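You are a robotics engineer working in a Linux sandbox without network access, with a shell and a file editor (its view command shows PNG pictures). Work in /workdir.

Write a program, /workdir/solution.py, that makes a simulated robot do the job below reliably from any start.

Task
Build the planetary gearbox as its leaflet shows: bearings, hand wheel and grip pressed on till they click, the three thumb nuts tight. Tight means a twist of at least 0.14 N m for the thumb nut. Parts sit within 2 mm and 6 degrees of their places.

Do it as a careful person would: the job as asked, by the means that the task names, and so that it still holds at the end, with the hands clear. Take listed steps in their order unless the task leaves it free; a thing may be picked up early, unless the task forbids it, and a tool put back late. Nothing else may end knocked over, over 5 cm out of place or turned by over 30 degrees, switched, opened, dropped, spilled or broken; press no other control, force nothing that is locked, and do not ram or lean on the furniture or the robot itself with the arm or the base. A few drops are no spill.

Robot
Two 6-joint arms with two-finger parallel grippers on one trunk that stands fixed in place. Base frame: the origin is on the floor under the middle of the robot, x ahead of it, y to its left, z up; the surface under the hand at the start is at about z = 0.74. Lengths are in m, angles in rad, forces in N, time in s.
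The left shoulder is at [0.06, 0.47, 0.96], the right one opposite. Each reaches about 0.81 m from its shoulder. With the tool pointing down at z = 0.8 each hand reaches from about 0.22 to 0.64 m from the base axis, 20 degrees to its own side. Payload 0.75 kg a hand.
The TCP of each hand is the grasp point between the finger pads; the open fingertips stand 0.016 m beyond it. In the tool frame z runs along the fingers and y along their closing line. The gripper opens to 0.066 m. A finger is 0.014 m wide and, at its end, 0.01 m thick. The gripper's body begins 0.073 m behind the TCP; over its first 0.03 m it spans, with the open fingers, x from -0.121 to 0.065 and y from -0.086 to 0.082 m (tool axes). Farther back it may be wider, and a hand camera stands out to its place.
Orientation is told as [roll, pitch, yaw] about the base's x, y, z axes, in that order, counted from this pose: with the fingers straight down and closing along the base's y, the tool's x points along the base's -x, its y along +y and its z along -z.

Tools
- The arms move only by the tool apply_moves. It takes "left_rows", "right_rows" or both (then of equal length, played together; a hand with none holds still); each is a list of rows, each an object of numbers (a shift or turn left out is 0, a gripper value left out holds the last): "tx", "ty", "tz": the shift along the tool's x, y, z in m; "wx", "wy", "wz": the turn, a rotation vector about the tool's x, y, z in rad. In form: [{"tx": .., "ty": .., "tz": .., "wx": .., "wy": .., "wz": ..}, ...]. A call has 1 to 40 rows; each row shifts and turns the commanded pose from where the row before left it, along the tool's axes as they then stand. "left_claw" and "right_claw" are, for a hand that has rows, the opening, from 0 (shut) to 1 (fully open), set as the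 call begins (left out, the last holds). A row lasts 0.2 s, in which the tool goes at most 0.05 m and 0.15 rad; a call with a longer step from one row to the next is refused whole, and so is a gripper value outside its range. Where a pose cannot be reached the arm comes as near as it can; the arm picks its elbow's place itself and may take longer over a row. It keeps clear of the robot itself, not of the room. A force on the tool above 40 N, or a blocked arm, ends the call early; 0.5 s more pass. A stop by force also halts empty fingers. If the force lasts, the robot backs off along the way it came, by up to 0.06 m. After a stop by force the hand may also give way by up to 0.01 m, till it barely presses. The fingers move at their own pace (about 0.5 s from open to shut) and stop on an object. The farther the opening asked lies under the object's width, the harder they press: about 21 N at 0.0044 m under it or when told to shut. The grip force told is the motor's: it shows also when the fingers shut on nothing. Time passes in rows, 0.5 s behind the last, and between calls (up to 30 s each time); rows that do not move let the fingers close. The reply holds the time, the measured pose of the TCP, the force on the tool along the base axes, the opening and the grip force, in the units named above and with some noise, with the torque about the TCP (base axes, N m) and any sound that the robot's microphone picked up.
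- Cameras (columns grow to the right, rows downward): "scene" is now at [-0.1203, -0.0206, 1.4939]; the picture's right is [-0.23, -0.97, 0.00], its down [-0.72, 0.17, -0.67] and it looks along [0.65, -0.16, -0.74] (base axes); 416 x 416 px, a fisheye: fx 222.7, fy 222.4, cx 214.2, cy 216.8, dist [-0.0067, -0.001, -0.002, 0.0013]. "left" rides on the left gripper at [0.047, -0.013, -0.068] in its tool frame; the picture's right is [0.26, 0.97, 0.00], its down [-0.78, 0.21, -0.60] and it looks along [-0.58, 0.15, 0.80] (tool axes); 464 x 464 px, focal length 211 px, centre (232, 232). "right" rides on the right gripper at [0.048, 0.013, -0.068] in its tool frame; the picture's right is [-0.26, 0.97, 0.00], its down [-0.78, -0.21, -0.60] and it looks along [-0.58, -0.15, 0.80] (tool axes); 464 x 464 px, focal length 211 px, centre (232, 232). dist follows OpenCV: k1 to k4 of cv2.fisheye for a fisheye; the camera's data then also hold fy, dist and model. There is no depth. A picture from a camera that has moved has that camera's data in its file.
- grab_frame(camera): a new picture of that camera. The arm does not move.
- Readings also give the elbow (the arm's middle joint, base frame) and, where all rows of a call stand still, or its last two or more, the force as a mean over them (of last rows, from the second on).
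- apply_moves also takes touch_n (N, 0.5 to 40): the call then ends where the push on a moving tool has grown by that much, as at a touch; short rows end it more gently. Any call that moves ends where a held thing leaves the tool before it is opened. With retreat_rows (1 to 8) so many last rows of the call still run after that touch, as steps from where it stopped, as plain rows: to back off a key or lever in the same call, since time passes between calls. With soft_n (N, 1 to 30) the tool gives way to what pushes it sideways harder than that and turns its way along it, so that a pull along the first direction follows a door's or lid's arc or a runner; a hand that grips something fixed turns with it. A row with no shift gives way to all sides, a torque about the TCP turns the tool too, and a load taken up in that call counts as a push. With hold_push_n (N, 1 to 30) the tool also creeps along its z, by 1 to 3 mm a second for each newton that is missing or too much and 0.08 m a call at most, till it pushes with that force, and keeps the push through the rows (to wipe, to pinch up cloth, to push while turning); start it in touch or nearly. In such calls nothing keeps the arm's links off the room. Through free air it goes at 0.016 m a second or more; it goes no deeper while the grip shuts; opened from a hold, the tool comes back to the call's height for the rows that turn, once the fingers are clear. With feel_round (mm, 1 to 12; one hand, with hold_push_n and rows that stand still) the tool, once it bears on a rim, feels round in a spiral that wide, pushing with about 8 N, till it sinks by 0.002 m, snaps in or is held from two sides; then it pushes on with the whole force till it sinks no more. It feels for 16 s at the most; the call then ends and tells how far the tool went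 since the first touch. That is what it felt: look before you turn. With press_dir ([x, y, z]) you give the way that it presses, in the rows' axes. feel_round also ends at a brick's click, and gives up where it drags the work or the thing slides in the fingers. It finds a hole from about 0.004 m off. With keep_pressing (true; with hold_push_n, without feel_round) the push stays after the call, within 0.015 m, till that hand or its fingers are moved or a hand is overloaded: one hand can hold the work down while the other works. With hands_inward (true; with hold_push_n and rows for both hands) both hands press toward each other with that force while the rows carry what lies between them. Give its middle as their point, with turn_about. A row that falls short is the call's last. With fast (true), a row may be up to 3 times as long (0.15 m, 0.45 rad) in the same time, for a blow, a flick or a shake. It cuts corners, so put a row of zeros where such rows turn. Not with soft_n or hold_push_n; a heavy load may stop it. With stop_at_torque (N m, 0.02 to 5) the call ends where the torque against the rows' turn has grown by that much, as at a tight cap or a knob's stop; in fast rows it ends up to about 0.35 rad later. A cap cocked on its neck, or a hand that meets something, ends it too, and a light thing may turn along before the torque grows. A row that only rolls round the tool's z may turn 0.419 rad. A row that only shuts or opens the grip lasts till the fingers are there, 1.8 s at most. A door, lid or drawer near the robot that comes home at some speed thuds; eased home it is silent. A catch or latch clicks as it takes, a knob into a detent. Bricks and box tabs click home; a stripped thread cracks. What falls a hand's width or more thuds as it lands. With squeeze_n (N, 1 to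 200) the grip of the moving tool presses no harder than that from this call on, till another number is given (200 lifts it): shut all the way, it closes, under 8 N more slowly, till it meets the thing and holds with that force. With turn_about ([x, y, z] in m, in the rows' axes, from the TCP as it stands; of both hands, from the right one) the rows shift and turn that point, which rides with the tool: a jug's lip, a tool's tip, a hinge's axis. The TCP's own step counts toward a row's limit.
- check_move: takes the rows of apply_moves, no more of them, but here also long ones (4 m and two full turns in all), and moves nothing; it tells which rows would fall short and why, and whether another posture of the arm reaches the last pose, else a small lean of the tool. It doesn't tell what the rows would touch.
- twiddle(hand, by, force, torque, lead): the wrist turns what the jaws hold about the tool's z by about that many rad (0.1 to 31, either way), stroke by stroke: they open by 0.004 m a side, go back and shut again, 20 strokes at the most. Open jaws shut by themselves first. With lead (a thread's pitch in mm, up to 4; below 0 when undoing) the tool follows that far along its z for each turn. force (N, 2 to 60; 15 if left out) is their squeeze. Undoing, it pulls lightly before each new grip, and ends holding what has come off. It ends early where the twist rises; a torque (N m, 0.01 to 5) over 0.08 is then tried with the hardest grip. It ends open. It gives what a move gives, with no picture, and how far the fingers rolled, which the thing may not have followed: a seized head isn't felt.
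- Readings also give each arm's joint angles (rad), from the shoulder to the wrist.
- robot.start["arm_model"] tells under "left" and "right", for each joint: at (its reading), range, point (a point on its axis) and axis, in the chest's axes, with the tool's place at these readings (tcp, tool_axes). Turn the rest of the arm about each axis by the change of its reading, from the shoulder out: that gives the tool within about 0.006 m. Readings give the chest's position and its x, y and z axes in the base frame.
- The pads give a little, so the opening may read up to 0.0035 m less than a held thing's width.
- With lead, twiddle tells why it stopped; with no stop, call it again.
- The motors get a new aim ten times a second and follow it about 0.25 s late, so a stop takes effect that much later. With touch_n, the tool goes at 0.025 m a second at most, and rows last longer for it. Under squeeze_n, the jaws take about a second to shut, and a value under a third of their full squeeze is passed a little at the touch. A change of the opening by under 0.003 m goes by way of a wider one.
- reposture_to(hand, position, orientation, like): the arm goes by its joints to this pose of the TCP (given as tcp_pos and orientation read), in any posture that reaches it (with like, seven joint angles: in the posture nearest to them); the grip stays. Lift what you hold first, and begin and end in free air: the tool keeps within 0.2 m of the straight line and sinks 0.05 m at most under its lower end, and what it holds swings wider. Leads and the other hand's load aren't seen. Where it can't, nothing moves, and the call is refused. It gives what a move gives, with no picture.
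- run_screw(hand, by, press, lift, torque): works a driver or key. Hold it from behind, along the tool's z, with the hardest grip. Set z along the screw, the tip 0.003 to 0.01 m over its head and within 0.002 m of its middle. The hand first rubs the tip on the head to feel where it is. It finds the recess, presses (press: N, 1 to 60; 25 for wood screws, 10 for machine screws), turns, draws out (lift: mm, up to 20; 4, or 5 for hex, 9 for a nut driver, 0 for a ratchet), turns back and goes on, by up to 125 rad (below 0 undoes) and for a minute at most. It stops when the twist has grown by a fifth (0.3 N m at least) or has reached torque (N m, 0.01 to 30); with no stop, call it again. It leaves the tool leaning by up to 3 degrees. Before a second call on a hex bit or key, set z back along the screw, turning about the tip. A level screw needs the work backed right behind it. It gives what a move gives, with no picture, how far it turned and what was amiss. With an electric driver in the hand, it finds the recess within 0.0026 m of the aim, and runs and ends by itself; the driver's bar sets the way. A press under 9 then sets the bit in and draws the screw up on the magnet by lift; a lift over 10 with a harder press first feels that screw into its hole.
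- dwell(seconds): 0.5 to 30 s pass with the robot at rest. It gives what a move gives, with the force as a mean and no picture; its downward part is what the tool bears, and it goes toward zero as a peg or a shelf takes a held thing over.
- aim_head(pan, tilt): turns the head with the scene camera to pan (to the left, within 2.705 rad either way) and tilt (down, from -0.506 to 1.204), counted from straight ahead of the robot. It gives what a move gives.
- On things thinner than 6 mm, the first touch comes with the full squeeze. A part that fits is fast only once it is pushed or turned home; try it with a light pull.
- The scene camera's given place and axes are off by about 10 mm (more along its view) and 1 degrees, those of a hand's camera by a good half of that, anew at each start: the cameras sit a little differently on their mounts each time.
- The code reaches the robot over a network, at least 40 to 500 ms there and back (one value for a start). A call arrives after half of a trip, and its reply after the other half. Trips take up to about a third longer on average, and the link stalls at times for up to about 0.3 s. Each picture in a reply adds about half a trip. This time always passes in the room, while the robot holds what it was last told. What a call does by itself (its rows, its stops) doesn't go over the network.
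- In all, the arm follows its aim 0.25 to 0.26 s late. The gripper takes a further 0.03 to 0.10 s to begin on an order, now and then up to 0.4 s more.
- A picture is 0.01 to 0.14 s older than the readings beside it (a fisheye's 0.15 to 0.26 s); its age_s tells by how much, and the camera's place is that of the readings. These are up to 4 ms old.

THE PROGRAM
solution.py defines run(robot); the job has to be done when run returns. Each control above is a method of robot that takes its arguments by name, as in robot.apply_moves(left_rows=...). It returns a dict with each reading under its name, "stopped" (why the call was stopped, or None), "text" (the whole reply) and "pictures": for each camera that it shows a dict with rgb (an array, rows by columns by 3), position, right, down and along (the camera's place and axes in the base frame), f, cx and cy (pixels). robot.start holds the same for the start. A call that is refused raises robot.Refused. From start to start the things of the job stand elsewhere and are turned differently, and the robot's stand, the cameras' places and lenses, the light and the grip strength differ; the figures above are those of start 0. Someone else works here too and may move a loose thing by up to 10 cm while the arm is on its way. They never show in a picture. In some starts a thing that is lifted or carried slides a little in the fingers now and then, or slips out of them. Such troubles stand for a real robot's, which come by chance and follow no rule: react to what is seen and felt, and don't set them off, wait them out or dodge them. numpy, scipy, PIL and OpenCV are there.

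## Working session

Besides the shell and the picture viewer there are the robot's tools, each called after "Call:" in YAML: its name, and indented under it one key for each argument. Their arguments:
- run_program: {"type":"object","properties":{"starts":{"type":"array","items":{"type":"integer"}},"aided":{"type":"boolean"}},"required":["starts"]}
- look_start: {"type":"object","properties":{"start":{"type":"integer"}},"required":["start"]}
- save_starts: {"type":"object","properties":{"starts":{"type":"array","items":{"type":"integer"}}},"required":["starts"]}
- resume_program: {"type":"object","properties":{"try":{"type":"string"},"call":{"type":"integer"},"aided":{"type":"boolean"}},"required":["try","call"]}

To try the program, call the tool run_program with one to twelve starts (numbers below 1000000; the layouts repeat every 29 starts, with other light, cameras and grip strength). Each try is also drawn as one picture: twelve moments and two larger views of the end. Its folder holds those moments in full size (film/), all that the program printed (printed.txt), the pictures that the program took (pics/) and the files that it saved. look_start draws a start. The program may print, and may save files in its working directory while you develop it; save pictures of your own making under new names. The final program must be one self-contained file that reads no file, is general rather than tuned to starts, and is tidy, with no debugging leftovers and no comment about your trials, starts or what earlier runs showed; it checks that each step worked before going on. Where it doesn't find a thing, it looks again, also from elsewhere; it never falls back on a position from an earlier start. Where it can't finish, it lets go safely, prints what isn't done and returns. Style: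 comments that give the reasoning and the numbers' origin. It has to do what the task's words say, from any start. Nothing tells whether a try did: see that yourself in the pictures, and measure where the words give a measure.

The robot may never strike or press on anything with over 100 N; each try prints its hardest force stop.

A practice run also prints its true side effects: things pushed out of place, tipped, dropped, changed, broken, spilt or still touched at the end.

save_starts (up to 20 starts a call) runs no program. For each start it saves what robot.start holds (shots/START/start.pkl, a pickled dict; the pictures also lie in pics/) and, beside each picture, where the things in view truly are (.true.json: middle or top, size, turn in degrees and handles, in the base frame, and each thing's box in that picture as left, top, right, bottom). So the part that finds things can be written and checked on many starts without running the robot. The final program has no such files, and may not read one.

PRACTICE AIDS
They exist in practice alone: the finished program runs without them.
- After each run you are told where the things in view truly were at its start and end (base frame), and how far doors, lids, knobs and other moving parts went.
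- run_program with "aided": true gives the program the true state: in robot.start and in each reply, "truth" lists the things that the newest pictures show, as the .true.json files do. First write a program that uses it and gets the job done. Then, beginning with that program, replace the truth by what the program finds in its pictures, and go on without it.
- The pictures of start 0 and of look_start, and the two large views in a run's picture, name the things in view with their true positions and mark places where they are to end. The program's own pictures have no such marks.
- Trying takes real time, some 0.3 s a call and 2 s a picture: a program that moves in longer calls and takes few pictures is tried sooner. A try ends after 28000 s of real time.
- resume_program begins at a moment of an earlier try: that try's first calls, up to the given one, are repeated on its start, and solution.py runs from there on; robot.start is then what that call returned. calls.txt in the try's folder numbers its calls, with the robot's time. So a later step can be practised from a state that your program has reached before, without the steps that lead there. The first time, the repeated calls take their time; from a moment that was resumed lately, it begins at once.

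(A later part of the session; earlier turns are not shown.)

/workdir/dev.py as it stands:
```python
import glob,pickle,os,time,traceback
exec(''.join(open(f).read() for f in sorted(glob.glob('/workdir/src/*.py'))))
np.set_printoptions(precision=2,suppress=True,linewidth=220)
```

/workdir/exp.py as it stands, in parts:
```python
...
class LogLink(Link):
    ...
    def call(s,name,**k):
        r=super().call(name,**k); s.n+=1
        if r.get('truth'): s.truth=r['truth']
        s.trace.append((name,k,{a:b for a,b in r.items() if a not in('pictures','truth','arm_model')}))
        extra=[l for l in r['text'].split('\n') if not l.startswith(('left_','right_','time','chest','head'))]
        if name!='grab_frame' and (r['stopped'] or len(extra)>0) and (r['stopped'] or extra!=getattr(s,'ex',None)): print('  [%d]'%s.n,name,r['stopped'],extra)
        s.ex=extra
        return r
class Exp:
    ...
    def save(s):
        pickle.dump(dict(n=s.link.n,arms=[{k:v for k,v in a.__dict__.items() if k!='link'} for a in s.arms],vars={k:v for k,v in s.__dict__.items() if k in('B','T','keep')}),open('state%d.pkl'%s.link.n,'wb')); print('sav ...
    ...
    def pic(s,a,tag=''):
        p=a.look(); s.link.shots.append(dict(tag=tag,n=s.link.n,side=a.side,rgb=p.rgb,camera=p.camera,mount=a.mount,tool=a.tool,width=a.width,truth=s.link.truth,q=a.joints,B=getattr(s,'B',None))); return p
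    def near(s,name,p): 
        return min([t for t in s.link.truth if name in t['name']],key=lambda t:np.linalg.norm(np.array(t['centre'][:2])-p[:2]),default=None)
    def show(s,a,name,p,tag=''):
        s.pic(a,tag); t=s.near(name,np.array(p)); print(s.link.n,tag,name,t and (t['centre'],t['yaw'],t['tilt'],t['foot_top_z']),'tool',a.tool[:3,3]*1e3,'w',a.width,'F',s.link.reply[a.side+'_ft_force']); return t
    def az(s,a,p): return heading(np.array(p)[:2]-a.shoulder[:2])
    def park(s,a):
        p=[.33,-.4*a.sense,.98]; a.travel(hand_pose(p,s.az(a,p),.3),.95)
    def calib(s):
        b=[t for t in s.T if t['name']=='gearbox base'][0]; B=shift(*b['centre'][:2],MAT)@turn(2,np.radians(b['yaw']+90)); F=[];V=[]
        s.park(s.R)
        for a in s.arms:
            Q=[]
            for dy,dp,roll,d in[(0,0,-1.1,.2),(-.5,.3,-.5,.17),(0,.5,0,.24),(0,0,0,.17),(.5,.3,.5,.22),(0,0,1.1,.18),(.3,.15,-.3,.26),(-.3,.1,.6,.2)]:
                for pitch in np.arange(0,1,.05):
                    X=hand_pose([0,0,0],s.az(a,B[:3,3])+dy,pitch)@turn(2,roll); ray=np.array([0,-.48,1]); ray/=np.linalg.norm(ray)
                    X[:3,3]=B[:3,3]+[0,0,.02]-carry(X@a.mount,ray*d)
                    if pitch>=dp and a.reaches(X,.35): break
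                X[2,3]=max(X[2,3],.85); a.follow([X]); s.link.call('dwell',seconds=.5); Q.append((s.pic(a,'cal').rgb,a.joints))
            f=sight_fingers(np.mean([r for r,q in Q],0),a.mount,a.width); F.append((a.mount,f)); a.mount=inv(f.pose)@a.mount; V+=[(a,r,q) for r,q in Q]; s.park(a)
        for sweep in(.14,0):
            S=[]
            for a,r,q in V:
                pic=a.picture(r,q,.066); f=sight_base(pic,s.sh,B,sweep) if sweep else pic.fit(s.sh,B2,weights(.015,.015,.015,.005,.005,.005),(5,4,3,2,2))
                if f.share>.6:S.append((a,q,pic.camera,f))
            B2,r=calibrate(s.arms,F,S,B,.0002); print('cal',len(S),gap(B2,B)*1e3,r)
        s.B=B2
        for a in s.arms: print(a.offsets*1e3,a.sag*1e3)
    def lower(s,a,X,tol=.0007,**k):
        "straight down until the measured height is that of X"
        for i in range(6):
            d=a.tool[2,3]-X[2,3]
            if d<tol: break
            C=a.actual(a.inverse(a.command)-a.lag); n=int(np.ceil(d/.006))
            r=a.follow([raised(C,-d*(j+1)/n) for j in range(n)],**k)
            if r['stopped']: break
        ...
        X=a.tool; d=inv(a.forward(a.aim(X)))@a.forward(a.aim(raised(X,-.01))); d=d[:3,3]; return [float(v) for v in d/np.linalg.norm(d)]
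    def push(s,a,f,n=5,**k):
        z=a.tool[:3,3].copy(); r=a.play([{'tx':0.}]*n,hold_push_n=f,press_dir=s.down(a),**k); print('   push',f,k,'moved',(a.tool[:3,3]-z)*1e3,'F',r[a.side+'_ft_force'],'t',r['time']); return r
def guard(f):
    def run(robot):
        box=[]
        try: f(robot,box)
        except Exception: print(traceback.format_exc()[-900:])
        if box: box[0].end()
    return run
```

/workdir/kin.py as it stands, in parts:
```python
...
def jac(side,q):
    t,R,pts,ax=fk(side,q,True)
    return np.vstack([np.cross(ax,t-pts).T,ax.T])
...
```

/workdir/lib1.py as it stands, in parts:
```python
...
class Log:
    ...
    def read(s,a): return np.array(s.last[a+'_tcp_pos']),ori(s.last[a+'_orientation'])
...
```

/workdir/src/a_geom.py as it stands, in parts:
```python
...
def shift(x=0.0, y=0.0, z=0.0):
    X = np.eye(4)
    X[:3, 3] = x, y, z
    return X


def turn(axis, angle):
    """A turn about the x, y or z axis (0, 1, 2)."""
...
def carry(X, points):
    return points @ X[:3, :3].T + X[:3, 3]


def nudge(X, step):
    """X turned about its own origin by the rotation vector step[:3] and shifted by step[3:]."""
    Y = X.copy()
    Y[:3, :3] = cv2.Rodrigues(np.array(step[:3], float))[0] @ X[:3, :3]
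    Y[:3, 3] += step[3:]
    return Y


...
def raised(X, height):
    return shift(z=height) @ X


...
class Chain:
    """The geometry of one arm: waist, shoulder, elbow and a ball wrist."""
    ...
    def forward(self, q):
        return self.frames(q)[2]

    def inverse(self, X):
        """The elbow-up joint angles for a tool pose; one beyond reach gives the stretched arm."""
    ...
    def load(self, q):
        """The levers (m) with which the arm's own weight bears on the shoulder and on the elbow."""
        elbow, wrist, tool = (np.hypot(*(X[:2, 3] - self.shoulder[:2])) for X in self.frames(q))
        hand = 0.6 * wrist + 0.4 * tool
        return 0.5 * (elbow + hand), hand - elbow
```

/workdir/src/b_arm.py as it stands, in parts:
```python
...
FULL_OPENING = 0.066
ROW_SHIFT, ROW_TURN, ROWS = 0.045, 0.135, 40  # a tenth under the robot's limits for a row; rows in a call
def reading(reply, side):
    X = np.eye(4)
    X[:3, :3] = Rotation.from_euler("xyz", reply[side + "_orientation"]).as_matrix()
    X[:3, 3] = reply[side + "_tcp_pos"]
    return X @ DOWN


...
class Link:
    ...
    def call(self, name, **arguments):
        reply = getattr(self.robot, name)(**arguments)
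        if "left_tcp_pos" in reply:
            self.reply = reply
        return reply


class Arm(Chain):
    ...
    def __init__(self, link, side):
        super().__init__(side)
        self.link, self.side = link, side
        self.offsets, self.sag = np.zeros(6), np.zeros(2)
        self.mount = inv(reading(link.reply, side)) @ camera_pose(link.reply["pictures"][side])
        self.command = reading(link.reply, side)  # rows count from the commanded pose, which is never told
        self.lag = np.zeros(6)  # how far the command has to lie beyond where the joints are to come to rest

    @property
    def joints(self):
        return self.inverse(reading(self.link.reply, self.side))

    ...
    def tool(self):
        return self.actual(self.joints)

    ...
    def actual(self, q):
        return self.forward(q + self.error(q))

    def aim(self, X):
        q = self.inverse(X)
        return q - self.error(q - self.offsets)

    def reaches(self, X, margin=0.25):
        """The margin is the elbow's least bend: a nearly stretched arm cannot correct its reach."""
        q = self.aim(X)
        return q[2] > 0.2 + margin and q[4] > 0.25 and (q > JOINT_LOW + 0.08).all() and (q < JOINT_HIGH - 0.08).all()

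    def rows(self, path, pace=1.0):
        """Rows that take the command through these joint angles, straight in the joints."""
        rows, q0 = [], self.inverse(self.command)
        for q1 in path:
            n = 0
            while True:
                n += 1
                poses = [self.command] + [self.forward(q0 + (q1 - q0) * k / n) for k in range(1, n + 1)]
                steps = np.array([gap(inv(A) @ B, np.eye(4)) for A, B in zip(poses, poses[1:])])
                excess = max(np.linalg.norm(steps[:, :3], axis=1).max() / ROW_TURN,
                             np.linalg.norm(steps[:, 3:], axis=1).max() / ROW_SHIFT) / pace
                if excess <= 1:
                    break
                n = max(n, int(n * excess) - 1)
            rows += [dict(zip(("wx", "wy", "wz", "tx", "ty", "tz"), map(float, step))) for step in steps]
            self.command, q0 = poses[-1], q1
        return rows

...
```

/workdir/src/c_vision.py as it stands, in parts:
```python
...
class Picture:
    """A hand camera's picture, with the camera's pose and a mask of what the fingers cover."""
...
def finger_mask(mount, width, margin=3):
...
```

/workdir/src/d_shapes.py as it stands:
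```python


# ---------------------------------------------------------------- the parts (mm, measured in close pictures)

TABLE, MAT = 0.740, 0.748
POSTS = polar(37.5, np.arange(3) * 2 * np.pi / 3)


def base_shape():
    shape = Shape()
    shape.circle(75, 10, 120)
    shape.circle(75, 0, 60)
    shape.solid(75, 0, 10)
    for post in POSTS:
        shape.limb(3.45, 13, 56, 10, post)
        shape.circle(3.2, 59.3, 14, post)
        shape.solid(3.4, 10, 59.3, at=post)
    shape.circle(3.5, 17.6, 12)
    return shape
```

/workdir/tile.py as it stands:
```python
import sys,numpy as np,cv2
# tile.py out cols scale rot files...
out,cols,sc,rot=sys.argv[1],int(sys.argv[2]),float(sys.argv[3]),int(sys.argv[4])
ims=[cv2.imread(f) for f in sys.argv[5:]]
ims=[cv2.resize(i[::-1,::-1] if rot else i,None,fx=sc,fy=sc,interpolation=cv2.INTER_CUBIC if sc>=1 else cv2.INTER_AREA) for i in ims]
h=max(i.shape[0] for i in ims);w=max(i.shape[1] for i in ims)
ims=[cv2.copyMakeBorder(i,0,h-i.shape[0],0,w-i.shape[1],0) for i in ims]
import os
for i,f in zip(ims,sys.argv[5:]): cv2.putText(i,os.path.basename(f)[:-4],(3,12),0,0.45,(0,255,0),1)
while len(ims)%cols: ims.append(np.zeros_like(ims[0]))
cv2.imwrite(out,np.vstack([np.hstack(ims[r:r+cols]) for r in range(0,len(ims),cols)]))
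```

```bash
cd /workdir; grep -v "joints allow" runs/012_start0/printed.txt | head -24 | cut -c1-250; sed -i "s/'chest','head'))/'chest','head','left joints','right joints'))/" exp.py; python3 tile.py v/a.png 4 0.85 1 $(ls runs/012_start0/pics/*_left.png | tail -11)
```

```text
cal 16 [ 0.    0.    6.29 -0.01  0.01  0.  ] [0.97 0.99 1.15 0.72 1.89 0.63 1.03 0.98 0.36 0.53 4.87 0.48 0.42 0.5  1.   0.52]
cal 16 [ 0.    0.    6.88 -0.04 -0.05  0.  ] [0.89 1.08 0.37 0.57 1.89 0.6  1.04 0.95 0.13 0.44 0.81 0.34 0.57 0.45 0.91 0.26]
[-20.95  -2.33   0.77  46.8   11.8  -39.29] [ 1.15 11.77]
[ 16.2    1.64   4.79 -36.35 -14.39  -2.  ] [-0.25 -0.18]
saved 51 t 84.0
[ 1.95 -4.11 -0.88 -0.22  0.74  0.14]
57 hover sun ([0.359, 0.411, 0.782], -165.0, 0, [0.748, 0.816]) tool [362.17 409.68 837.86] w 0.0301 F [2.6, -1.5, 6.0]
59 around sun ([0.359, 0.411, 0.782], -165.0, 0, [0.748, 0.816]) tool [361.46 409.11 808.  ] w 0.0301 F [1.6, -0.7, 6.2]
61 shut sun ([0.358, 0.41, 0.782], -165.0, 0, [0.748, 0.816]) tool [360.86 409.82 806.5 ] w 0.0067 F [2.4, 0.0, 3.9]
63 lifted sun ([0.352, 0.412, 0.832], -165.0, 2, [0.797, 0.867]) tool [354.68 411.1  854.75] w 0.0067 F [-1.7, 0.3, -9.2]
in hand [ 2.05  0.43 22.83]
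65 over sun ([0.338, 0.116, 0.861], 154.0, 1, [0.827, 0.896]) tool [339.78 111.85 885.39] w 0.0067 F [1.9, -3.4, 5.2]
[ 0.98  2.3  -1.56  0.02  0.26  0.58]
70 hover sun ([0.336, 0.112, 0.804], 154.0, 1, [0.77, 0.839]) tool [337.85 107.8  827.25] w 0.0067 F [2.3, -3.9, 4.9]
base [336.96 109.95 748.  ]
saved 70 t 126.4
   push 4 {} moved [ 0.93 -0.81 -8.79] F [0.0, -1.1, 4.2] t 128.9
72 pushed sun ([0.337, 0.111, 0.795], 154.0, 1, [0.761, 0.83]) tool [338.78 106.99 818.46] w 0.0067 F [0.0, -1.1, 4.2]
   push 4 {} moved [ 0.76 -0.55 -2.21] F [-0.5, 0.5, 11.2] t 131.4
74 pushed sun ([0.337, 0.11, 0.794], 154.0, 0, [0.76, 0.828]) tool [339.54 106.44 816.25] w 0.0067 F [-0.5, 0.5, 11.2]
76 open sun ([0.337, 0.11, 0.794], 154.0, 0, [0.76, 0.828]) tool [339.34 106.44 816.25] w 0.0245 F [3.5, -3.7, 0.4]
78 clear sun ([0.337, 0.11, 0.794], 154.0, 0, [0.76, 0.828]) tool [334.52 112.42 851.5 ] w 0.0245 F [-1.0, 1.4, -7.1]
[339.28 104.54 895.26]
time: 138.3
```

View /workdir/v/a.png

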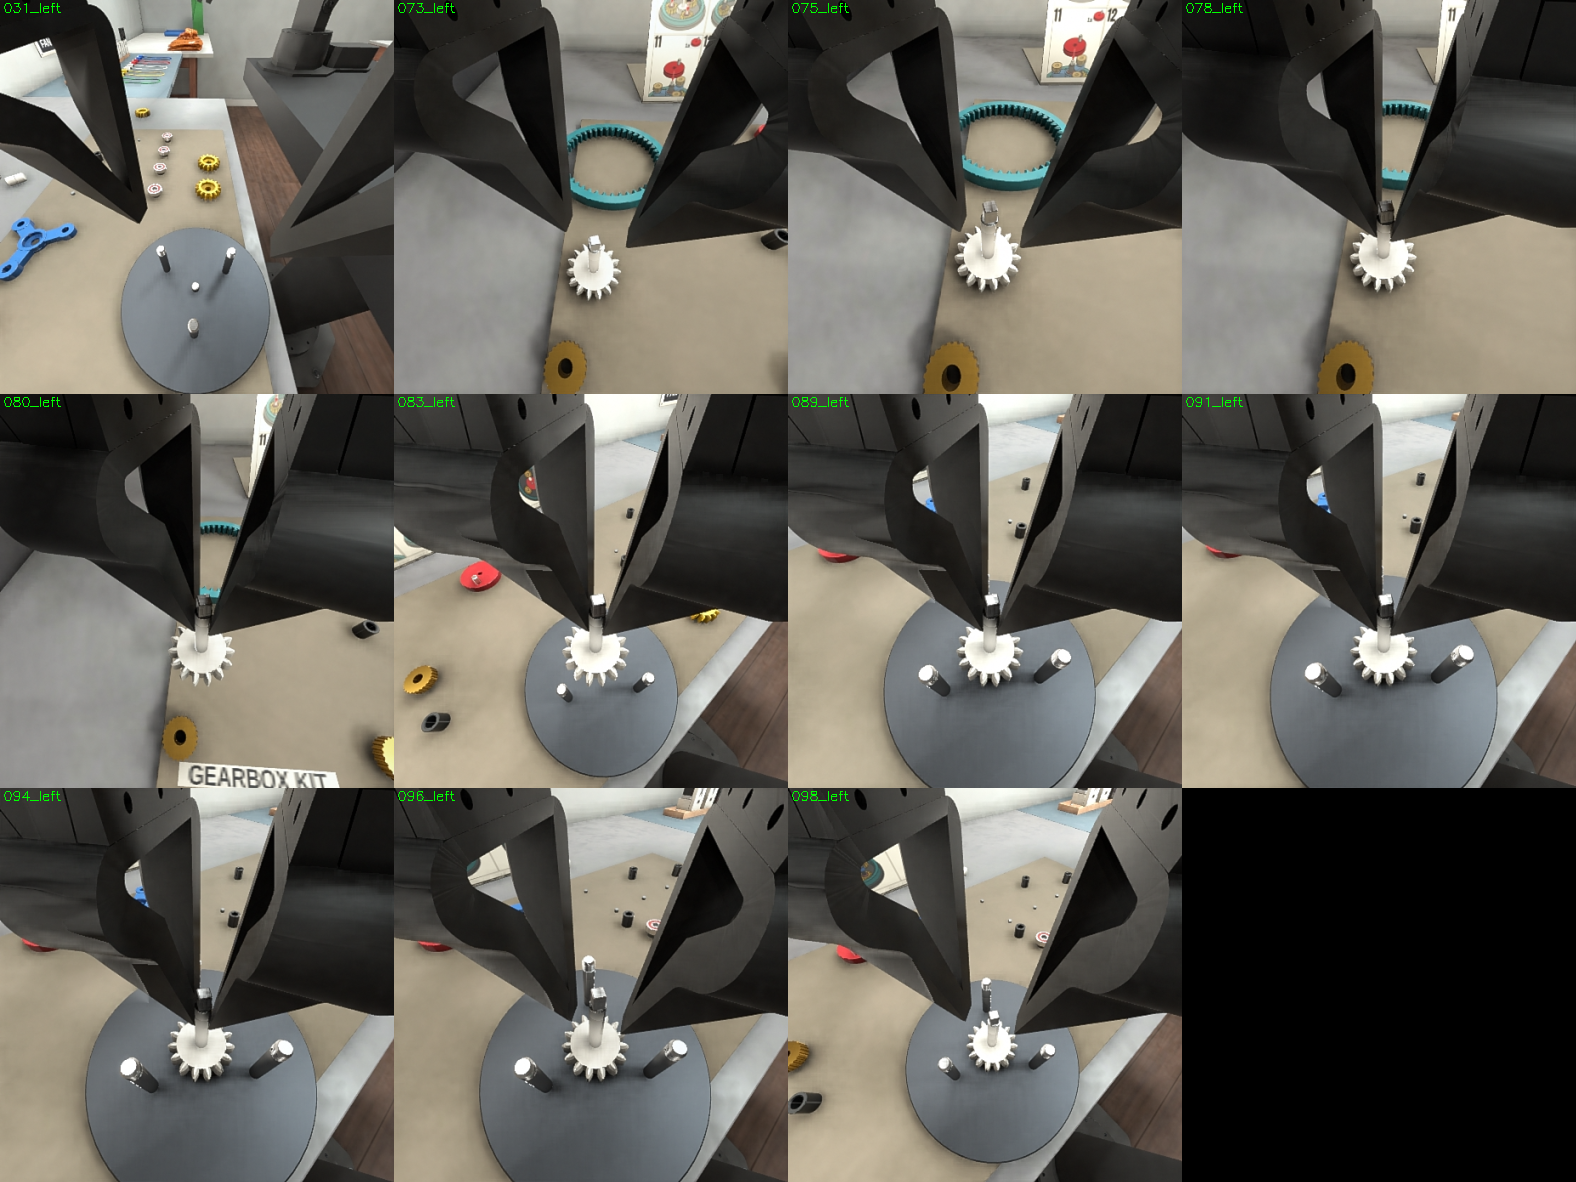

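```bash
cd /workdir; cat > an6.py <<'E'
from dev import *
import kin
def X4(p,R): X=np.eye(4); X[:3,:3]=R; X[:3,3]=p; return X
for run in ['008_start1','008_start5','008_start8','008_start12']:
    log=pickle.load(open(f'runs/{run}/log.pkl','rb'))
    for side in('left','right'):
        c=Chain(side); prev=None; D=[]
        for n,k,r in log[1:]:
            if n=='apply_moves' and side+'_rows' in k:
                C=X4(*k['cmd'][side]); row=k[side+'_rows'][-1]; S=nudge(np.eye(4),[row.get(x,0) for x in('wx','wy','wz','tx','ty','tz')])
                qc=c.inverse(C); d=qc-c.inverse(C@inv(S)); q=c.inverse(reading(r,side)); D.append(np.r_[qc-q,d,c.load(q)])
        D=np.array(D); out=[]
        for j in range(6):
            m=abs(D[:,6+j])>.008; s=np.sign(D[m,6+j]); A=np.c_[np.ones(m.sum()),s]
            if j in(1,2): l=D[m,11+j]-[0,.3,.25][j]; A=np.c_[A,l,l*s] if j==1 else A
            x=np.linalg.lstsq(A,D[m,j],rcond=None)[0]; out.append('%s~%.1f'%((x*1e3).round().astype(int),np.std(D[m,j]-A@x)*1e3))
        print(run,side[0],len(D),*out,D[:,12:].min(0),D[:,12:].max(0))
E
python3 an6.py
```

```text
008_start1 l 45 [-1  4]~1.8 [-7 15 -8 49]~6.5 [-1  9]~5.6 [1 5]~5.8 [-2  6]~4.8 [-1  5]~4.8 [0.15 0.21] [0.42 0.34]
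008_start1 r 45 [1 2]~4.6 [ -8  16 -46  60]~6.5 [ 1 10]~7.6 [-1  2]~9.4 [-2  7]~4.9 [-1  3]~8.5 [0.15 0.2 ] [0.41 0.34]
008_start5 l 45 [0 3]~2.2 [ -7  18 -63  13]~7.8 [2 8]~5.2 [3 6]~8.8 [-7  6]~4.8 [-2  8]~8.3 [0.15 0.21] [0.41 0.35]
008_start5 r 45 [0 2]~2.9 [ -9  17 -27  62]~5.6 [-1  9]~5.0 [5 3]~10.5 [0 5]~4.4 [-2  4]~8.5 [0.15 0.21] [0.4  0.34]
008_start8 l 45 [0 3]~2.1 [ -4  16 -18  26]~6.8 [-1  7]~5.2 [-7  1]~5.8 [-2  3]~4.5 [2 5]~4.3 [0.15 0.21] [0.44 0.35]
008_start8 r 45 [-1  4]~3.8 [-10  18 -62  55]~6.0 [ 2 11]~10.1 [4 3]~5.2 [-2  6]~5.5 [-2  5]~5.3 [0.15 0.21] [0.43 0.34]
008_start12 l 45 [1 4]~3.1 [ -9  19 -59  10]~5.4 [3 8]~6.5 [-1  2]~7.0 [-2  5]~4.5 [2 3]~7.8 [0.15 0.21] [0.4  0.35]
008_start12 r 45 [-2  2]~2.4 [ -7  17 -53  13]~10.5 [ 0 11]~6.8 [12  4]~8.6 [-3  7]~5.2 [-7  4]~8.0 [0.15 0.21] [0.43 0.34]
```

```bash
cd /workdir; cat > an7.py <<'E'
from dev import *
import kin
from plot import *
def X4(p,R): X=np.eye(4); X[:3,:3]=R; X[:3,3]=p; return X
for run in ['008_start1','008_start5','008_start8','008_start12']:
    log=pickle.load(open(f'runs/{run}/log.pkl','rb'))
    for side in('left','right'):
        c=Chain(side); D=[]
        for n,k,r in log[1:]:
            if n in('apply_moves','dwell') and (side+'_rows' in k or n=='dwell'):
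                qc=c.inverse(X4(*k['cmd'][side])); q=c.inverse(reading(r,side)); tau=kin.jac(side,q).T@np.r_[r[side+'_ft_force'],r[side+'_ft_torque']]
                if n=='apply_moves' or (D and abs(D[-1][14:]-q).max()<.01 and len(D)<90): D.append(np.r_[qc-q,tau,c.load(q),q])
        D=np.array(D); out=[]
        for j in range(6):
            A=np.c_[np.ones(len(D)),D[:,6+j]]
            if j in(1,2): A=np.c_[A,D[:,11+j]-.3]
            x=np.linalg.lstsq(A,D[:,j],rcond=None)[0]; out.append('%s~%.1f(%.1f)'%((x*1e3).round(1),np.std(D[:,j]-A@x)*1e3,np.std(D[:,j])*1e3))
        print(run,side[0],len(D),*out)
E
python3 an7.py
```

```text
008_start1 l 90 [-1.2 -3. ]~3.3(3.7) [-7.7  3.5 36. ]~14.6(15.8) [-0.2 -1.6 18.8]~5.0(8.6) [  1.5 -16. ]~6.8(7.6) [-2.4  0.5]~6.4(6.6) [ -1.2 -20.5]~6.5(6.6)
008_start1 r 108 [6.8 0.2]~9.4(9.4) [ -7.7   2.3 -59.4]~13.5(14.4) [-1.4 -2.1 84.1]~6.4(10.3) [-8.5 -8.7]~12.6(12.7) [3.7 1.2]~6.5(7.1) [  7.9 -43.5]~16.0(16.1)
008_start5 l 90 [ 0.9 -2. ]~3.2(3.3) [-7.2 -1.5 -8.2]~15.6(15.8) [ 2.5 -1.5 25.1]~5.0(7.3) [  1.2 -16.1]~9.9(10.2) [-5.7  0.2]~6.6(6.6) [-0.3 46. ]~8.5(8.9)
008_start5 r 108 [ 3.5 -0.6]~5.9(5.9) [-2.2 -3.  10.6]~12.8(13.2) [ -0.2  -1.4 -11.6]~3.7(5.8) [ -3.9 -13.4]~13.2(13.4) [-0.2  0.6]~3.8(3.9) [ 5.6 13.5]~10.7(10.8)
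008_start8 l 90 [ 1.1 -2.3]~2.8(3.1) [-0.8 -0.8 43.8]~14.3(14.8) [-1.5 -1.   4.9]~5.3(6.8) [ -7.3 -10. ]~5.7(6.0) [-0.7 -0. ]~4.9(4.9) [  1.9 -44.5]~5.3(5.8)
008_start8 r 107 [ 2.1 -0. ]~4.5(4.5) [ -13.     3.6 -113.2]~14.9(18.5) [ 0.9 -1.4 11.6]~8.0(9.6) [-0.2 -9.1]~7.6(7.8) [-3.1  0.8]~5.3(5.7) [  2.  -24.7]~7.7(7.7)
008_start12 l 90 [ 1.9 -4.4]~4.8(5.5) [-10.8   3.1   1.3]~16.2(16.6) [ 4.3 -1.5 24.1]~6.1(8.3) [ -3.5 -25.5]~10.3(11.5) [-2.4  0.3]~4.9(4.9) [  4.6 -26.2]~10.2(10.3)
008_start12 r 109 [-0.5 -0.8]~3.4(3.4) [ -9.2   2.4 -73.5]~16.5(18.1) [ 0.3 -2.  68.5]~6.7(9.9) [  5.8 -11.8]~10.4(10.6) [-0.1  0.4]~6.0(6.1) [-3.   4.6]~8.6(8.6)
```

```bash
cd /workdir
python3 - <<'E'
s=open('/workdir/src/b_arm.py').read()
i=s.index('    def rows(self, path'); 
s=s[:i]+'''    def drag(self, q):
        """How far the command leads the joints while they move as they last did (measured in free moves)."""
        lever = self.load(q)[0] - 0.3
        friction = np.array([3.5, 17 + 35 * lever, 9, 4, 6, 5]) * self.trend
        return (friction + [0, -8 - 45 * lever, 0, 0, 0, 0]) * 0.001 + self.lag

    def rows(self, path, pace=1.0):
        """Rows that take the joints through these angles; one that turns back first crosses its friction."""
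        rows = []
        for q in path:
            before, self.trend = self.trend, np.clip(self.trend + (q - self.goal) / 0.002, -1, 1)
            if np.abs(self.trend - before)[:3].max() > 0.9:
                rows += self.steps(self.goal + self.drag(self.goal), 1.0)
            rows += self.steps(q + self.drag(q), pace)
            self.goal = q
        return rows

    def steps(self, q, pace):
        """Rows that take the command to these angles, straight in the joints."""
        start, n, excess = self.inverse(self.command), 0, 2
        while excess > 1:
            n = max(n + 1, int(n * excess))
            poses = [self.command] + [self.forward(start + (q - start) * (k + 1) / n) for k in range(n)]
            steps = np.array([gap(inv(A) @ B, np.eye(4)) for A, B in zip(poses, poses[1:])])
            excess = np.max(np.linalg.norm(steps.reshape(-1, 2, 3), axis=2) / [ROW_TURN, ROW_SHIFT]) / pace
        self.command = poses[-1]
        return [dict(zip(("wx", "wy", "wz", "tx", "ty", "tz"), map(float, step))) for step in steps]

    def act(self, name, **arguments):
        """A call after which the command is the pose that the tool has got to."""
        reply = self.link.call(name, **arguments)
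        self.restart()
        return reply

    def restart(self):
        self.goal, self.command = self.joints, reading(self.link.reply, self.side)
        self.lag, self.synced = np.zeros(6), False

    def play(self, rows, opening=None, **options):
        if opening is not None:
            options[self.side + "_claw"] = float(np.clip(opening / FULL_OPENING, 0, 1))
        for first in range(0, len(rows), ROWS):
            reply = self.link.call("apply_moves", **{self.side + "_rows": rows[first:first + ROWS]}, **options)
            if reply["stopped"]:
                break
        if reply["stopped"] or "hold_push_n" in options or "soft_n" in options:
            self.restart()
        return reply

    def follow(self, poses, pace=1.0, **options):
        return self.play(self.rows([self.aim(X) for X in poses], pace), **options)

    def grip(self, opening, rows=1, **options):
        return self.play([{"tx": 0.0}] * rows, opening, **options)

    def sync(self):
        """Make the command known again; only in free air."""
        q = self.goal + self.drag(self.goal)
        self.command, self.synced = self.forward(q), True
        self.link.call("reposture_to", hand=self.side, position=self.command[:3, 3].tolist(),
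                       orientation=Rotation.from_matrix((self.command @ DOWN)[:3, :3]).as_euler("xyz").tolist(),
                       like=np.insert(q, 2, 0).tolist())

    def snap(self):
        return self.link.call("grab_frame", camera=self.side)["pictures"][self.side]["rgb"]

    def picture(self, rgb, q, width):
        return Picture(rgb, self.actual(q) @ self.mount, finger_mask(self.mount, width))

    def look(self):
        return self.picture(self.snap(), self.joints, self.width)

    def rise(self, height, pace=1.0, **options):
        start = self.tool
        n = int(np.ceil(height / 0.02))
        return self.follow([raised(start, height * (k + 1) / n) for k in range(n)], pace, **options)

    def travel(self, X, height, opening=None):
        """Rise to the travel height, cross over and come down to X."""
        start = self.actual(self.goal)
        self.follow([raised(start, rise) for rise in np.arange(0.03, height - start[2, 3] + 0.029, 0.03)]
                    + [raised(X, max(0.0, height - X[2, 3]))], opening=opening)
        self.sync()
        path = [raised(X, rise) for rise in np.arange(0, height - X[2, 3], 0.04)[::-1]]
        if path:
            self.follow(path)

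    def arrive(self, X, tolerance=0.5 * MM, tries=4, rise=0.024):
        """Come down to X until it is met sideways.

        Friction leaves each joint short of its aim, by much the same whenever it comes the same way. So the
        hand always comes from above, with the joints that a descent hardly moves coming from one side, and
        what was missing is added to the next try's aim."""
        goal = self.aim(X)
        above, aside = self.aim(raised(X, rise)) - goal, np.array([0.008, 0, -0.008, 0.015, 0, 0.015])
        for attempt in range(tries):
            path = [goal + above * (1 - t) + aside * max(0, 1 - 1.5 * t) for t in np.arange(7) / 6]
            self.play(self.rows(path))
            miss = gap(X, self.tool)
            if np.hypot(*miss[3:5]) < tolerance and np.linalg.norm(miss[:3]) < 0.012 and -0.005 < miss[5] < 0.002:
                break
            if attempt < tries - 1:
                self.lag = self.lag + (goal - self.joints) * (0.7 if attempt else 1)
        return miss

    def lower(self, height, tolerance=0.7 * MM, stride=6 * MM, **options):
        """Go on straight down until the TCP is at that height."""
        for _ in range(5):
            way, start = self.tool[2, 3] - height, self.actual(self.goal)
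            if way < tolerance:
                break
            n = int(np.ceil(way / stride))
            if self.follow([raised(start, -way * (k + 1) / n) for k in range(n)], **options)["stopped"]:
                break

    def press(self, force, rows=5, **options):
        """Push straight down with that force."""
        start = self.tool
        way = (inv(self.forward(self.aim(start))) @ self.forward(self.aim(raised(start, -0.01))))[:3, 3]
        return self.play([{"tx": 0.0}] * rows, hold_push_n=force, press_dir=(way / np.linalg.norm(way)).tolist(),
                         **options)


def hand_pose(point, yaw, pitch=0.0):
    """The tool at a point, closing level; it looks out along yaw and leans back from it by pitch."""
    return shift(*point) @ turn(2, yaw) @ turn(1, -pitch) @ DOWN
'''
s=s.replace("""        self.command = reading(link.reply, side)  # rows count from the commanded pose, which is never told
        self.lag = np.zeros(6)  # how far the command has to lie beyond where the joints are to come to rest
""","""        self.trend = np.zeros(6)  # the way that each joint last moved
        self.restart()
""")
open('/workdir/src/b_arm.py','w').write(s)
s=open('/workdir/src/d_shapes.py').read()
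s=s.replace("(75, 10, 120)","(75, 12, 120)").replace("(75, 0, 60)","(75, 2, 60)").replace("(75, 0, 10)","(75, 0, 12)").replace("13, 56","15, 58").replace("59.3","61").replace("3.4, 10,","3.4, 12,").replace("17.6","19.6")
open('/workdir/src/d_shapes.py','w').write(s)
E
cat > src/f_plan.py <<'E'


# ---------------------------------------------------------------- room for the hand

PAD = np.array([3.0, 0, 10]) * MM  # the middle of the patch with which the fingertips hold a thing


def hand_points(width):
    """Points on the fingers (as seen, and at least 14 by 10 mm) and on the gripper's body, in the tool's frame."""
    points = [(x, side * (width / MM / 2 + y), 16 - back)
              for back in (0, 5, 11, 18, 26, 36, 48, 62) for side in (-1, 1)
              for x in np.linspace(min(-7, -0.7 - 0.361 * back), 9.3 + 0.167 * back, 4)
              for y in np.linspace(0, max(10, 0.52 * back), 3)]
    body = [(x, y, -73) for x in np.linspace(-121, 65, 9) for y in np.linspace(-86, 82, 8)]
    return np.array(points) * MM, np.array(body) * MM


def room(points, columns):
    """The least distance of points from columns (x, y, radius, bore, top) that stand on the table."""
    x, y, radius, bore, top = np.array(columns).T
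    out = np.hypot(points[:, :1] - x, points[:, 1:2] - y)
    return np.maximum(np.maximum(out - radius, np.where(bore > 0, bore - out, -1)), points[:, 2:] - top).min()


def hold(point, yaw, pitch, floor):
    """The tool, in a part's frame, with its pads at that point, or as near as keeps the tips above floor."""
    X = hand_pose(point, yaw, pitch) @ shift(*-PAD)
    lowest = carry(X, np.array([[-7, 0, 16], [9.3, 0, 16]]) * MM)[:, 2].min()
    return raised(X, max(0.0, floor - lowest))
E
cat >> exp.py <<'E'
SPEC={'sun':(.004,.052,.03),'planet':(.021,.008,.002),'bearing':(.011,.005,.0),'spacer':(.007,.009,.003),'nut':(.0125,.008,.002),'wheel':(.027,.006,.002),'grip':(.008,.014,.004)}
def columns(e,skip=None):
    C=[]
    for t in e.T:
        if t is skip: continue
        x,y=t['centre'][:2]; r=max(t['size'][:2])/2; top=t['foot_top_z'][1]
        if 'base' in t['name']: C+=[(x,y,r,0,.76)]+[(*p[:2],.004,0,.809) for p in carry(e.B,np.c_[POSTS*MM,np.zeros(3)])]
        elif 'sun' in t['name']: C+=[(x,y,r,0,top-.054),(x,y,.004,0,top)]
        elif 'ring' in t['name'][:5]: C+=[(x,y,r,.053,top)]
        else: C+=[(x,y,r,0,top)]
    return C
def tpose(t): return shift(*t['centre'][:2],t['foot_top_z'][0])
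def best_yaw(e,a,P,G,width,C,heights=(0,.06)):
    out=[]
    for dy in np.arange(-1.5,1.51,.1):
        X=P@turn(2,e.az(a,P[:3,3])+dy)@G
        if all(a.reaches(raised(X,h),.3) for h in heights):
            f,b=hand_points(width); out.append((min(room(carry(X,np.vstack([f,b])),C),.006)-.002*abs(dy),X))
    return max(out,key=lambda o:o[0]) if out else (-1,None)
def refresh(e,t,p):
    u=e.near(t['name'],np.array(p))
    if u and np.linalg.norm(np.array(u['centre'][:2])-p[:2])<.03: t.update(u)
def pick(e,a,t,X,w,tag):
    c=t['centre']; a.travel(raised(X,.05),.92,w); m=a.arrive(raised(X,.022),.0007); e.show(a,t['name'],c,tag+' hover')
    a.lower(X[2,3]); a.grip(0,3); u=e.show(a,t['name'],c,tag+' shut'); print('   miss',m*1e3,'at grasp',gap(X,a.tool)*1e3); H=inv(a.tool)@tpose(u)
    T0=a.tool; a.rise(.05); u=e.show(a,t['name'],c,tag+' lifted'); print('   rise',gap(a.tool,T0)*1e3,'in hand',H[:3,3]*1e3,(inv(a.tool)@shift(*u['centre'])@inv(shift(*u['centre']))@tpose(u))[:3,3]*1e3); H[1,3]=0; return H
def plan(e,t,kind,targets,arms=None,pitches=np.arange(0,.75,.1)):
    r,h,fl=SPEC[kind]; C=columns(e,t); w=min(2*r+.012,.066)
    for pitch in pitches:
        G=hold([0,0,h],0,pitch,fl)
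        for a in arms or e.arms:
            s,X=best_yaw(e,a,tpose(t),G,w,C)
            for P in targets:
                C2=[c for c in C if np.hypot(c[0]-P[0,3],c[1]-P[1,3])>.003 or c[2]>.05]
                s2,Y=best_yaw(e,a,P,G,2*r+.008,C2)
                if s>0 and s2>0: print('plan',kind,a.side,'pitch',pitch,s,s2); return a,X,Y,P,w
def merge(e):
    for t in e.link.truth:
        if t['size'][0]<.16 and t['centre'][2]<.85 and -.45<t['centre'][1]<.6 and not any(u['name']==t['name'] and np.linalg.norm(np.array(u['centre'])-t['centre'])<.01 for u in e.T): e.T.append(t)
def posts(e,z): return [shift(*p) for p in carry(e.B,np.c_[POSTS*MM,np.full(3,z)])]
def carry_to(e,a,t,H,Y,P,top,off=(0,0),tag=''):
    "hover with the part's foot 5 mm above top"
    X=Y.copy(); X[:3,3]+=P[:3,3]+[*off,0]-(Y@H)[:3,3]; Xh=raised(X,top+.005-P[2,3])
    a.travel(raised(Xh,.025),.92); m=a.arrive(Xh); u=e.show(a,t['name'],P[:3,3],tag+' above'); print('   target',P[:3,3]*1e3,'miss',m*1e3); return X
def leave(e,a,t,P,w,tag=''):
    a.grip(w,2); T0=a.tool; e.show(a,t['name'],P[:3,3],tag+' open'); a.rise(.06); print('   rise',gap(a.tool,T0)*1e3); e.show(a,t['name'],P[:3,3],tag+' left'); refresh(e,t,P[:3,3])
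E
python3 - <<'E'
s=open('/workdir/exp.py').read()
i=s.index('    def lower(s,a'); j=s.index('def guard')
s=s[:i]+'''    def push(s,a,f,n=5,**k):
        z=a.tool[:3,3].copy(); r=a.press(f,n,**k); print('   push',f,k,'moved',(a.tool[:3,3]-z)*1e3,'F',r[a.side+'_ft_force'],'t',r['time']); return r
'''+s[j:]
s=s.replace("Q.append((s.pic(a,'cal').rgb,a.joints))","Q.append((s.pic(a,'cal').rgb,a.joints)); merge(s)")
open('/workdir/exp.py','w').write(s)
E
cat > solution.py <<'E'
import sys; sys.path.insert(0,'/workdir')
from exp import *
@guard
def run(robot,box):
    e=Exp(robot); box.append(e); e.calib(); print([t['name'][:7] for t in e.T])
    for a in e.arms:
        p=np.array([.36,-.33*a.sense,.77]) if a is e.L else np.array([.37,-.2,.77]); a.travel(hand_pose(p+[0,0,.01],e.az(a,p)),.9,0.01); e.push(a,3,12); print('tip z',carry(a.tool,np.array([0,0,.016]))*1e3); a.rise(.05); e.park(a)
    t=[t for t in e.T if 'sun' in t['name']][0]
    a,X,Y,P,w=plan(e,t,'sun',[raised(shift(*e.B[:3,3]),.012)]); H=pick(e,a,t,X,.025,'sun'); X=carry_to(e,a,t,H,Y,P,.768,tag='sun'); e.push(a,4,10); leave(e,a,t,P,.025,'sun'); e.save()
    free=posts(e,.012); last=a
    for t in sorted([t for t in e.T if 'planet' in t['name']],key=lambda t:t['centre'][1]):
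        a,X,Y,P,w=plan(e,t,'planet',free); free=[f for f in free if f is not P]
        if a is not last: e.park(last)
        last=a; H=pick(e,a,t,X,w,'planet'); X=carry_to(e,a,t,H,Y,P,.809,tag='planet'); a.lower(X[2,3]+.018); e.show(a,'planet',P[:3,3],'planet on post'); print(e.near('sun',P[:3,3])['yaw'])
        e.push(a,4,10); e.show(a,'planet',P[:3,3],'pushed'); e.push(a,4,5); leave(e,a,t,P,.05,'planet'); print(e.near('sun',P[:3,3])['yaw']); e.save()
E
timeout 200 python3 mock0.py 0 2>&1 | cut -c1-200 | grep -E "plan |rror|mock|File|line" | tail -30
```

```text
plan sun left pitch 0.0 0.0059999999999999975 0.0059999999999999975
plan planet right pitch 0.2 0.0059999999999999975 0.001999999999999999
plan planet left pitch 0.30000000000000004 0.0059999999999999975 0.001999999999999999
plan planet left pitch 0.0 0.0059999999999999975 0.001999999999999999
mock ok 235.19999999999683 168
```

Call:
run_program:
  starts: [0]
  aided: true

```text
start 0: the program ran to its end; ended at 347 s after 185 calls; force stops 0; side effects: none; picture: runs/013_start0/film.png
truly, at the start (base frame, m): gearbox base middle [0.337, 0.11, 0.778], turned -1.0 degrees; sun gear middle [0.359, 0.411, 0.782], turned -165.0 degrees; planet gear middle [0.498, -0.356, 0.747], turned -103.0 degrees; planet gear middle [0.317, -0.112, 0.755], turned 61.0 degrees; planet gear middle [0.32, -0.041, 0.755], turned 6.0 degrees; ring gear middle [0.488, 0.398, 0.755], turned 21.0 degrees; three-armed carrier middle [0.536, 0.051, 0.753], turned 113.0 degrees; spacer middle [0.395, 0.252, 0.756], turned 24.0 degrees; spacer middle [0.494, -0.198, 0.756], turned 85.0 degrees; spacer middle [0.532, -0.127, 0.756], turned -100.0 degrees; spacer middle [0.439, -0.023, 0.756],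 turned 71.0 degrees; ball bearing middle [0.405, -0.034, 0.758], turned -89.0 degrees; ball bearing middle [0.405, -0.09, 0.758], turned -89.0 degrees; ball bearing middle [0.406, -0.146, 0.758], turned -89.0 degrees; ball bearing middle [0.407, -0.202, 0.758], turned -89.0 degrees; thumb nut middle [0.442, 0.256, 0.755], turned 124.0 degrees
truly, at the end (base frame, m): gearbox base middle [0.337, 0.11, 0.778], turned -1.0 degrees; sun gear middle [0.337, 0.11, 0.794], turned 139.0 degrees; planet gear middle [0.305, 0.092, 0.767], turned -60.0 degrees; planet gear middle [0.339, 0.147, 0.767], turned 61.0 degrees; planet gear middle [0.371, 0.09, 0.767], turned 18.0 degrees; ring gear middle [0.488, 0.397, 0.755], turned 21.0 degrees; three-armed carrier middle [0.536, 0.051, 0.753], turned 113.0 degrees; spacer middle [0.494, -0.198, 0.756], turned 85.0 degrees; spacer middle [0.532, -0.127, 0.756], turned -100.0 degrees; spacer middle [0.439, -0.023, 0.756], turned 71.0 degrees; ball bearing middle [0.405, -0.034, 0.758], turned -89.0 degrees; ball bearing middle [0.406, -0.09, 0.758], turned -89.0 degrees; ball bearing middle [0.406, -0.146, 0.758], turned -89.0 degrees; ball bearing middle [0.407, -0.202, 0.758], turned -89.0 degrees; thumb nut middle [0.302, 0.425, 0.755], turned -122.0 degrees; thumb nut middle [0.299, 0.274, 0.755], turned -89.0 degrees
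([0.339, 0.148, 0.819], 61.0, 1, [0.812, 0.826]) tool [337.38 148.45 831.56] w 0.0409 F [1.3, -2.8, 5.7]
   target [337.29 147.45 760.  ] miss [-2.81  2.76 -2.32 -0.39 -0.31 -0.03]
147 planet on post planet ([0.339, 0.147, 0.782], 61.0, 0, [0.775, 0.79]) tool [337.03 148.07 795.67] w 0.0404 F [2.0, -3.4, 5.5]
145.0
   push 4 {} moved [  1.1   -0.03 -16.19] F [-0.7, 1.8, 13.2] t 282.0
149 pushed planet ([0.339, 0.147, 0.767], 61.0, 0, [0.76, 0.774]) tool [338.13 148.04 779.48] w 0.0404 F [-0.7, 1.8, 13.2]
   push 4 {} moved [-0.09  0.   -0.  ] F [-1.1, 1.7, 8.8] t 284.5
152 planet open planet gear ([0.339, 0.147, 0.767], 61.0, 0, [0.76, 0.774]) tool [338.31 148.4  779.54] w 0.0498 F [-0.7, 1.6, -0.3]
   rise [ 10.62  11.79 -10.62  -3.66   3.24  52.94]
154 planet left planet gear ([0.339, 0.147, 0.767], 61.0, 0, [0.76, 0.774]) tool [334.65 151.65 832.48] w 0.0498 F [-2.2, 0.6, -7.9]
139.0
saved 154 t 289.2
plan planet left pitch 0.0 0.0059999999999999975 0.001999999999999999
162 planet hover planet gear ([0.32, -0.041, 0.755], 6.0, 0, [0.748, 0.762]) tool [322.01 -43.91 787.74] w 0.0535 F [-2.8, 3.9, 3.9]
166 planet shut planet gear ([0.321, -0.041, 0.755], 6.0, 0, [0.748, 0.762]) tool [322.05 -43.4  763.36] w 0.0407 F [-7.8, 15.9, 3.3]
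   miss [-0.7  -0.3   0.24 -0.65  0.24  0.26] at grasp [ 1.32  0.43 -0.06 -0.69 -0.27  2.64]
168 planet lifted planet gear ([0.322, -0.042, 0.807], 6.0, 0, [0.8, 0.814]) tool [323.39 -44.69 814.77] w 0.0407 F [-2.1, 3.2, -7.5]
   rise [-1.34 -3.77 -4.67  1.34 -1.28 51.41] in hand [ 2.64  0.15 15.36] [ 3.09 -0.07 14.76]
176 planet above planet gear ([0.37, 0.091, 0.819], 18.0, 1, [0.812, 0.826]) tool [370.76  88.83 828.76] w 0.0407 F [2.0, -3.2, 6.0]
   target [369.26  90.91 760.  ] miss [-7.14  2.62  3.79  0.17  0.04  0.6 ]
178 planet on post planet ([0.37, 0.091, 0.783], 18.0, 1, [0.776, 0.79]) tool [371.46  89.07 793.83] w 0.0407 F [1.6, -3.4, 5.0]
139.0
   push 4 {} moved [  0.53  -0.41 -17.28] F [-0.2, -0.8, 9.8] t 340.0
180 pushed planet ([0.371, 0.09, 0.767], 18.0, 0, [0.76, 0.774]) tool [371.99  88.67 776.55] w 0.0407 F [-0.2, -0.8, 9.8]
   push 4 {} moved [0. 0. 0.] F [0.9, -0.5, 7.9] t 342.5
183 planet open planet gear ([0.371, 0.09, 0.767], 18.0, 0, [0.76, 0.774]) tool [371.49  88.73 775.68] w 0.05 F [-5.1, 6.1, 6.3]
   rise [ 8.7  14.1  -5.18 -1.19  4.47 52.17]
185 planet left planet gear ([0.371, 0.09, 0.767], 18.0, 0, [0.76, 0.774]) tool [370.3   93.21 827.85] w 0.0499 F [-1.6, 1.2, -7.8]
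139.0
saved 185 t 346.3
```

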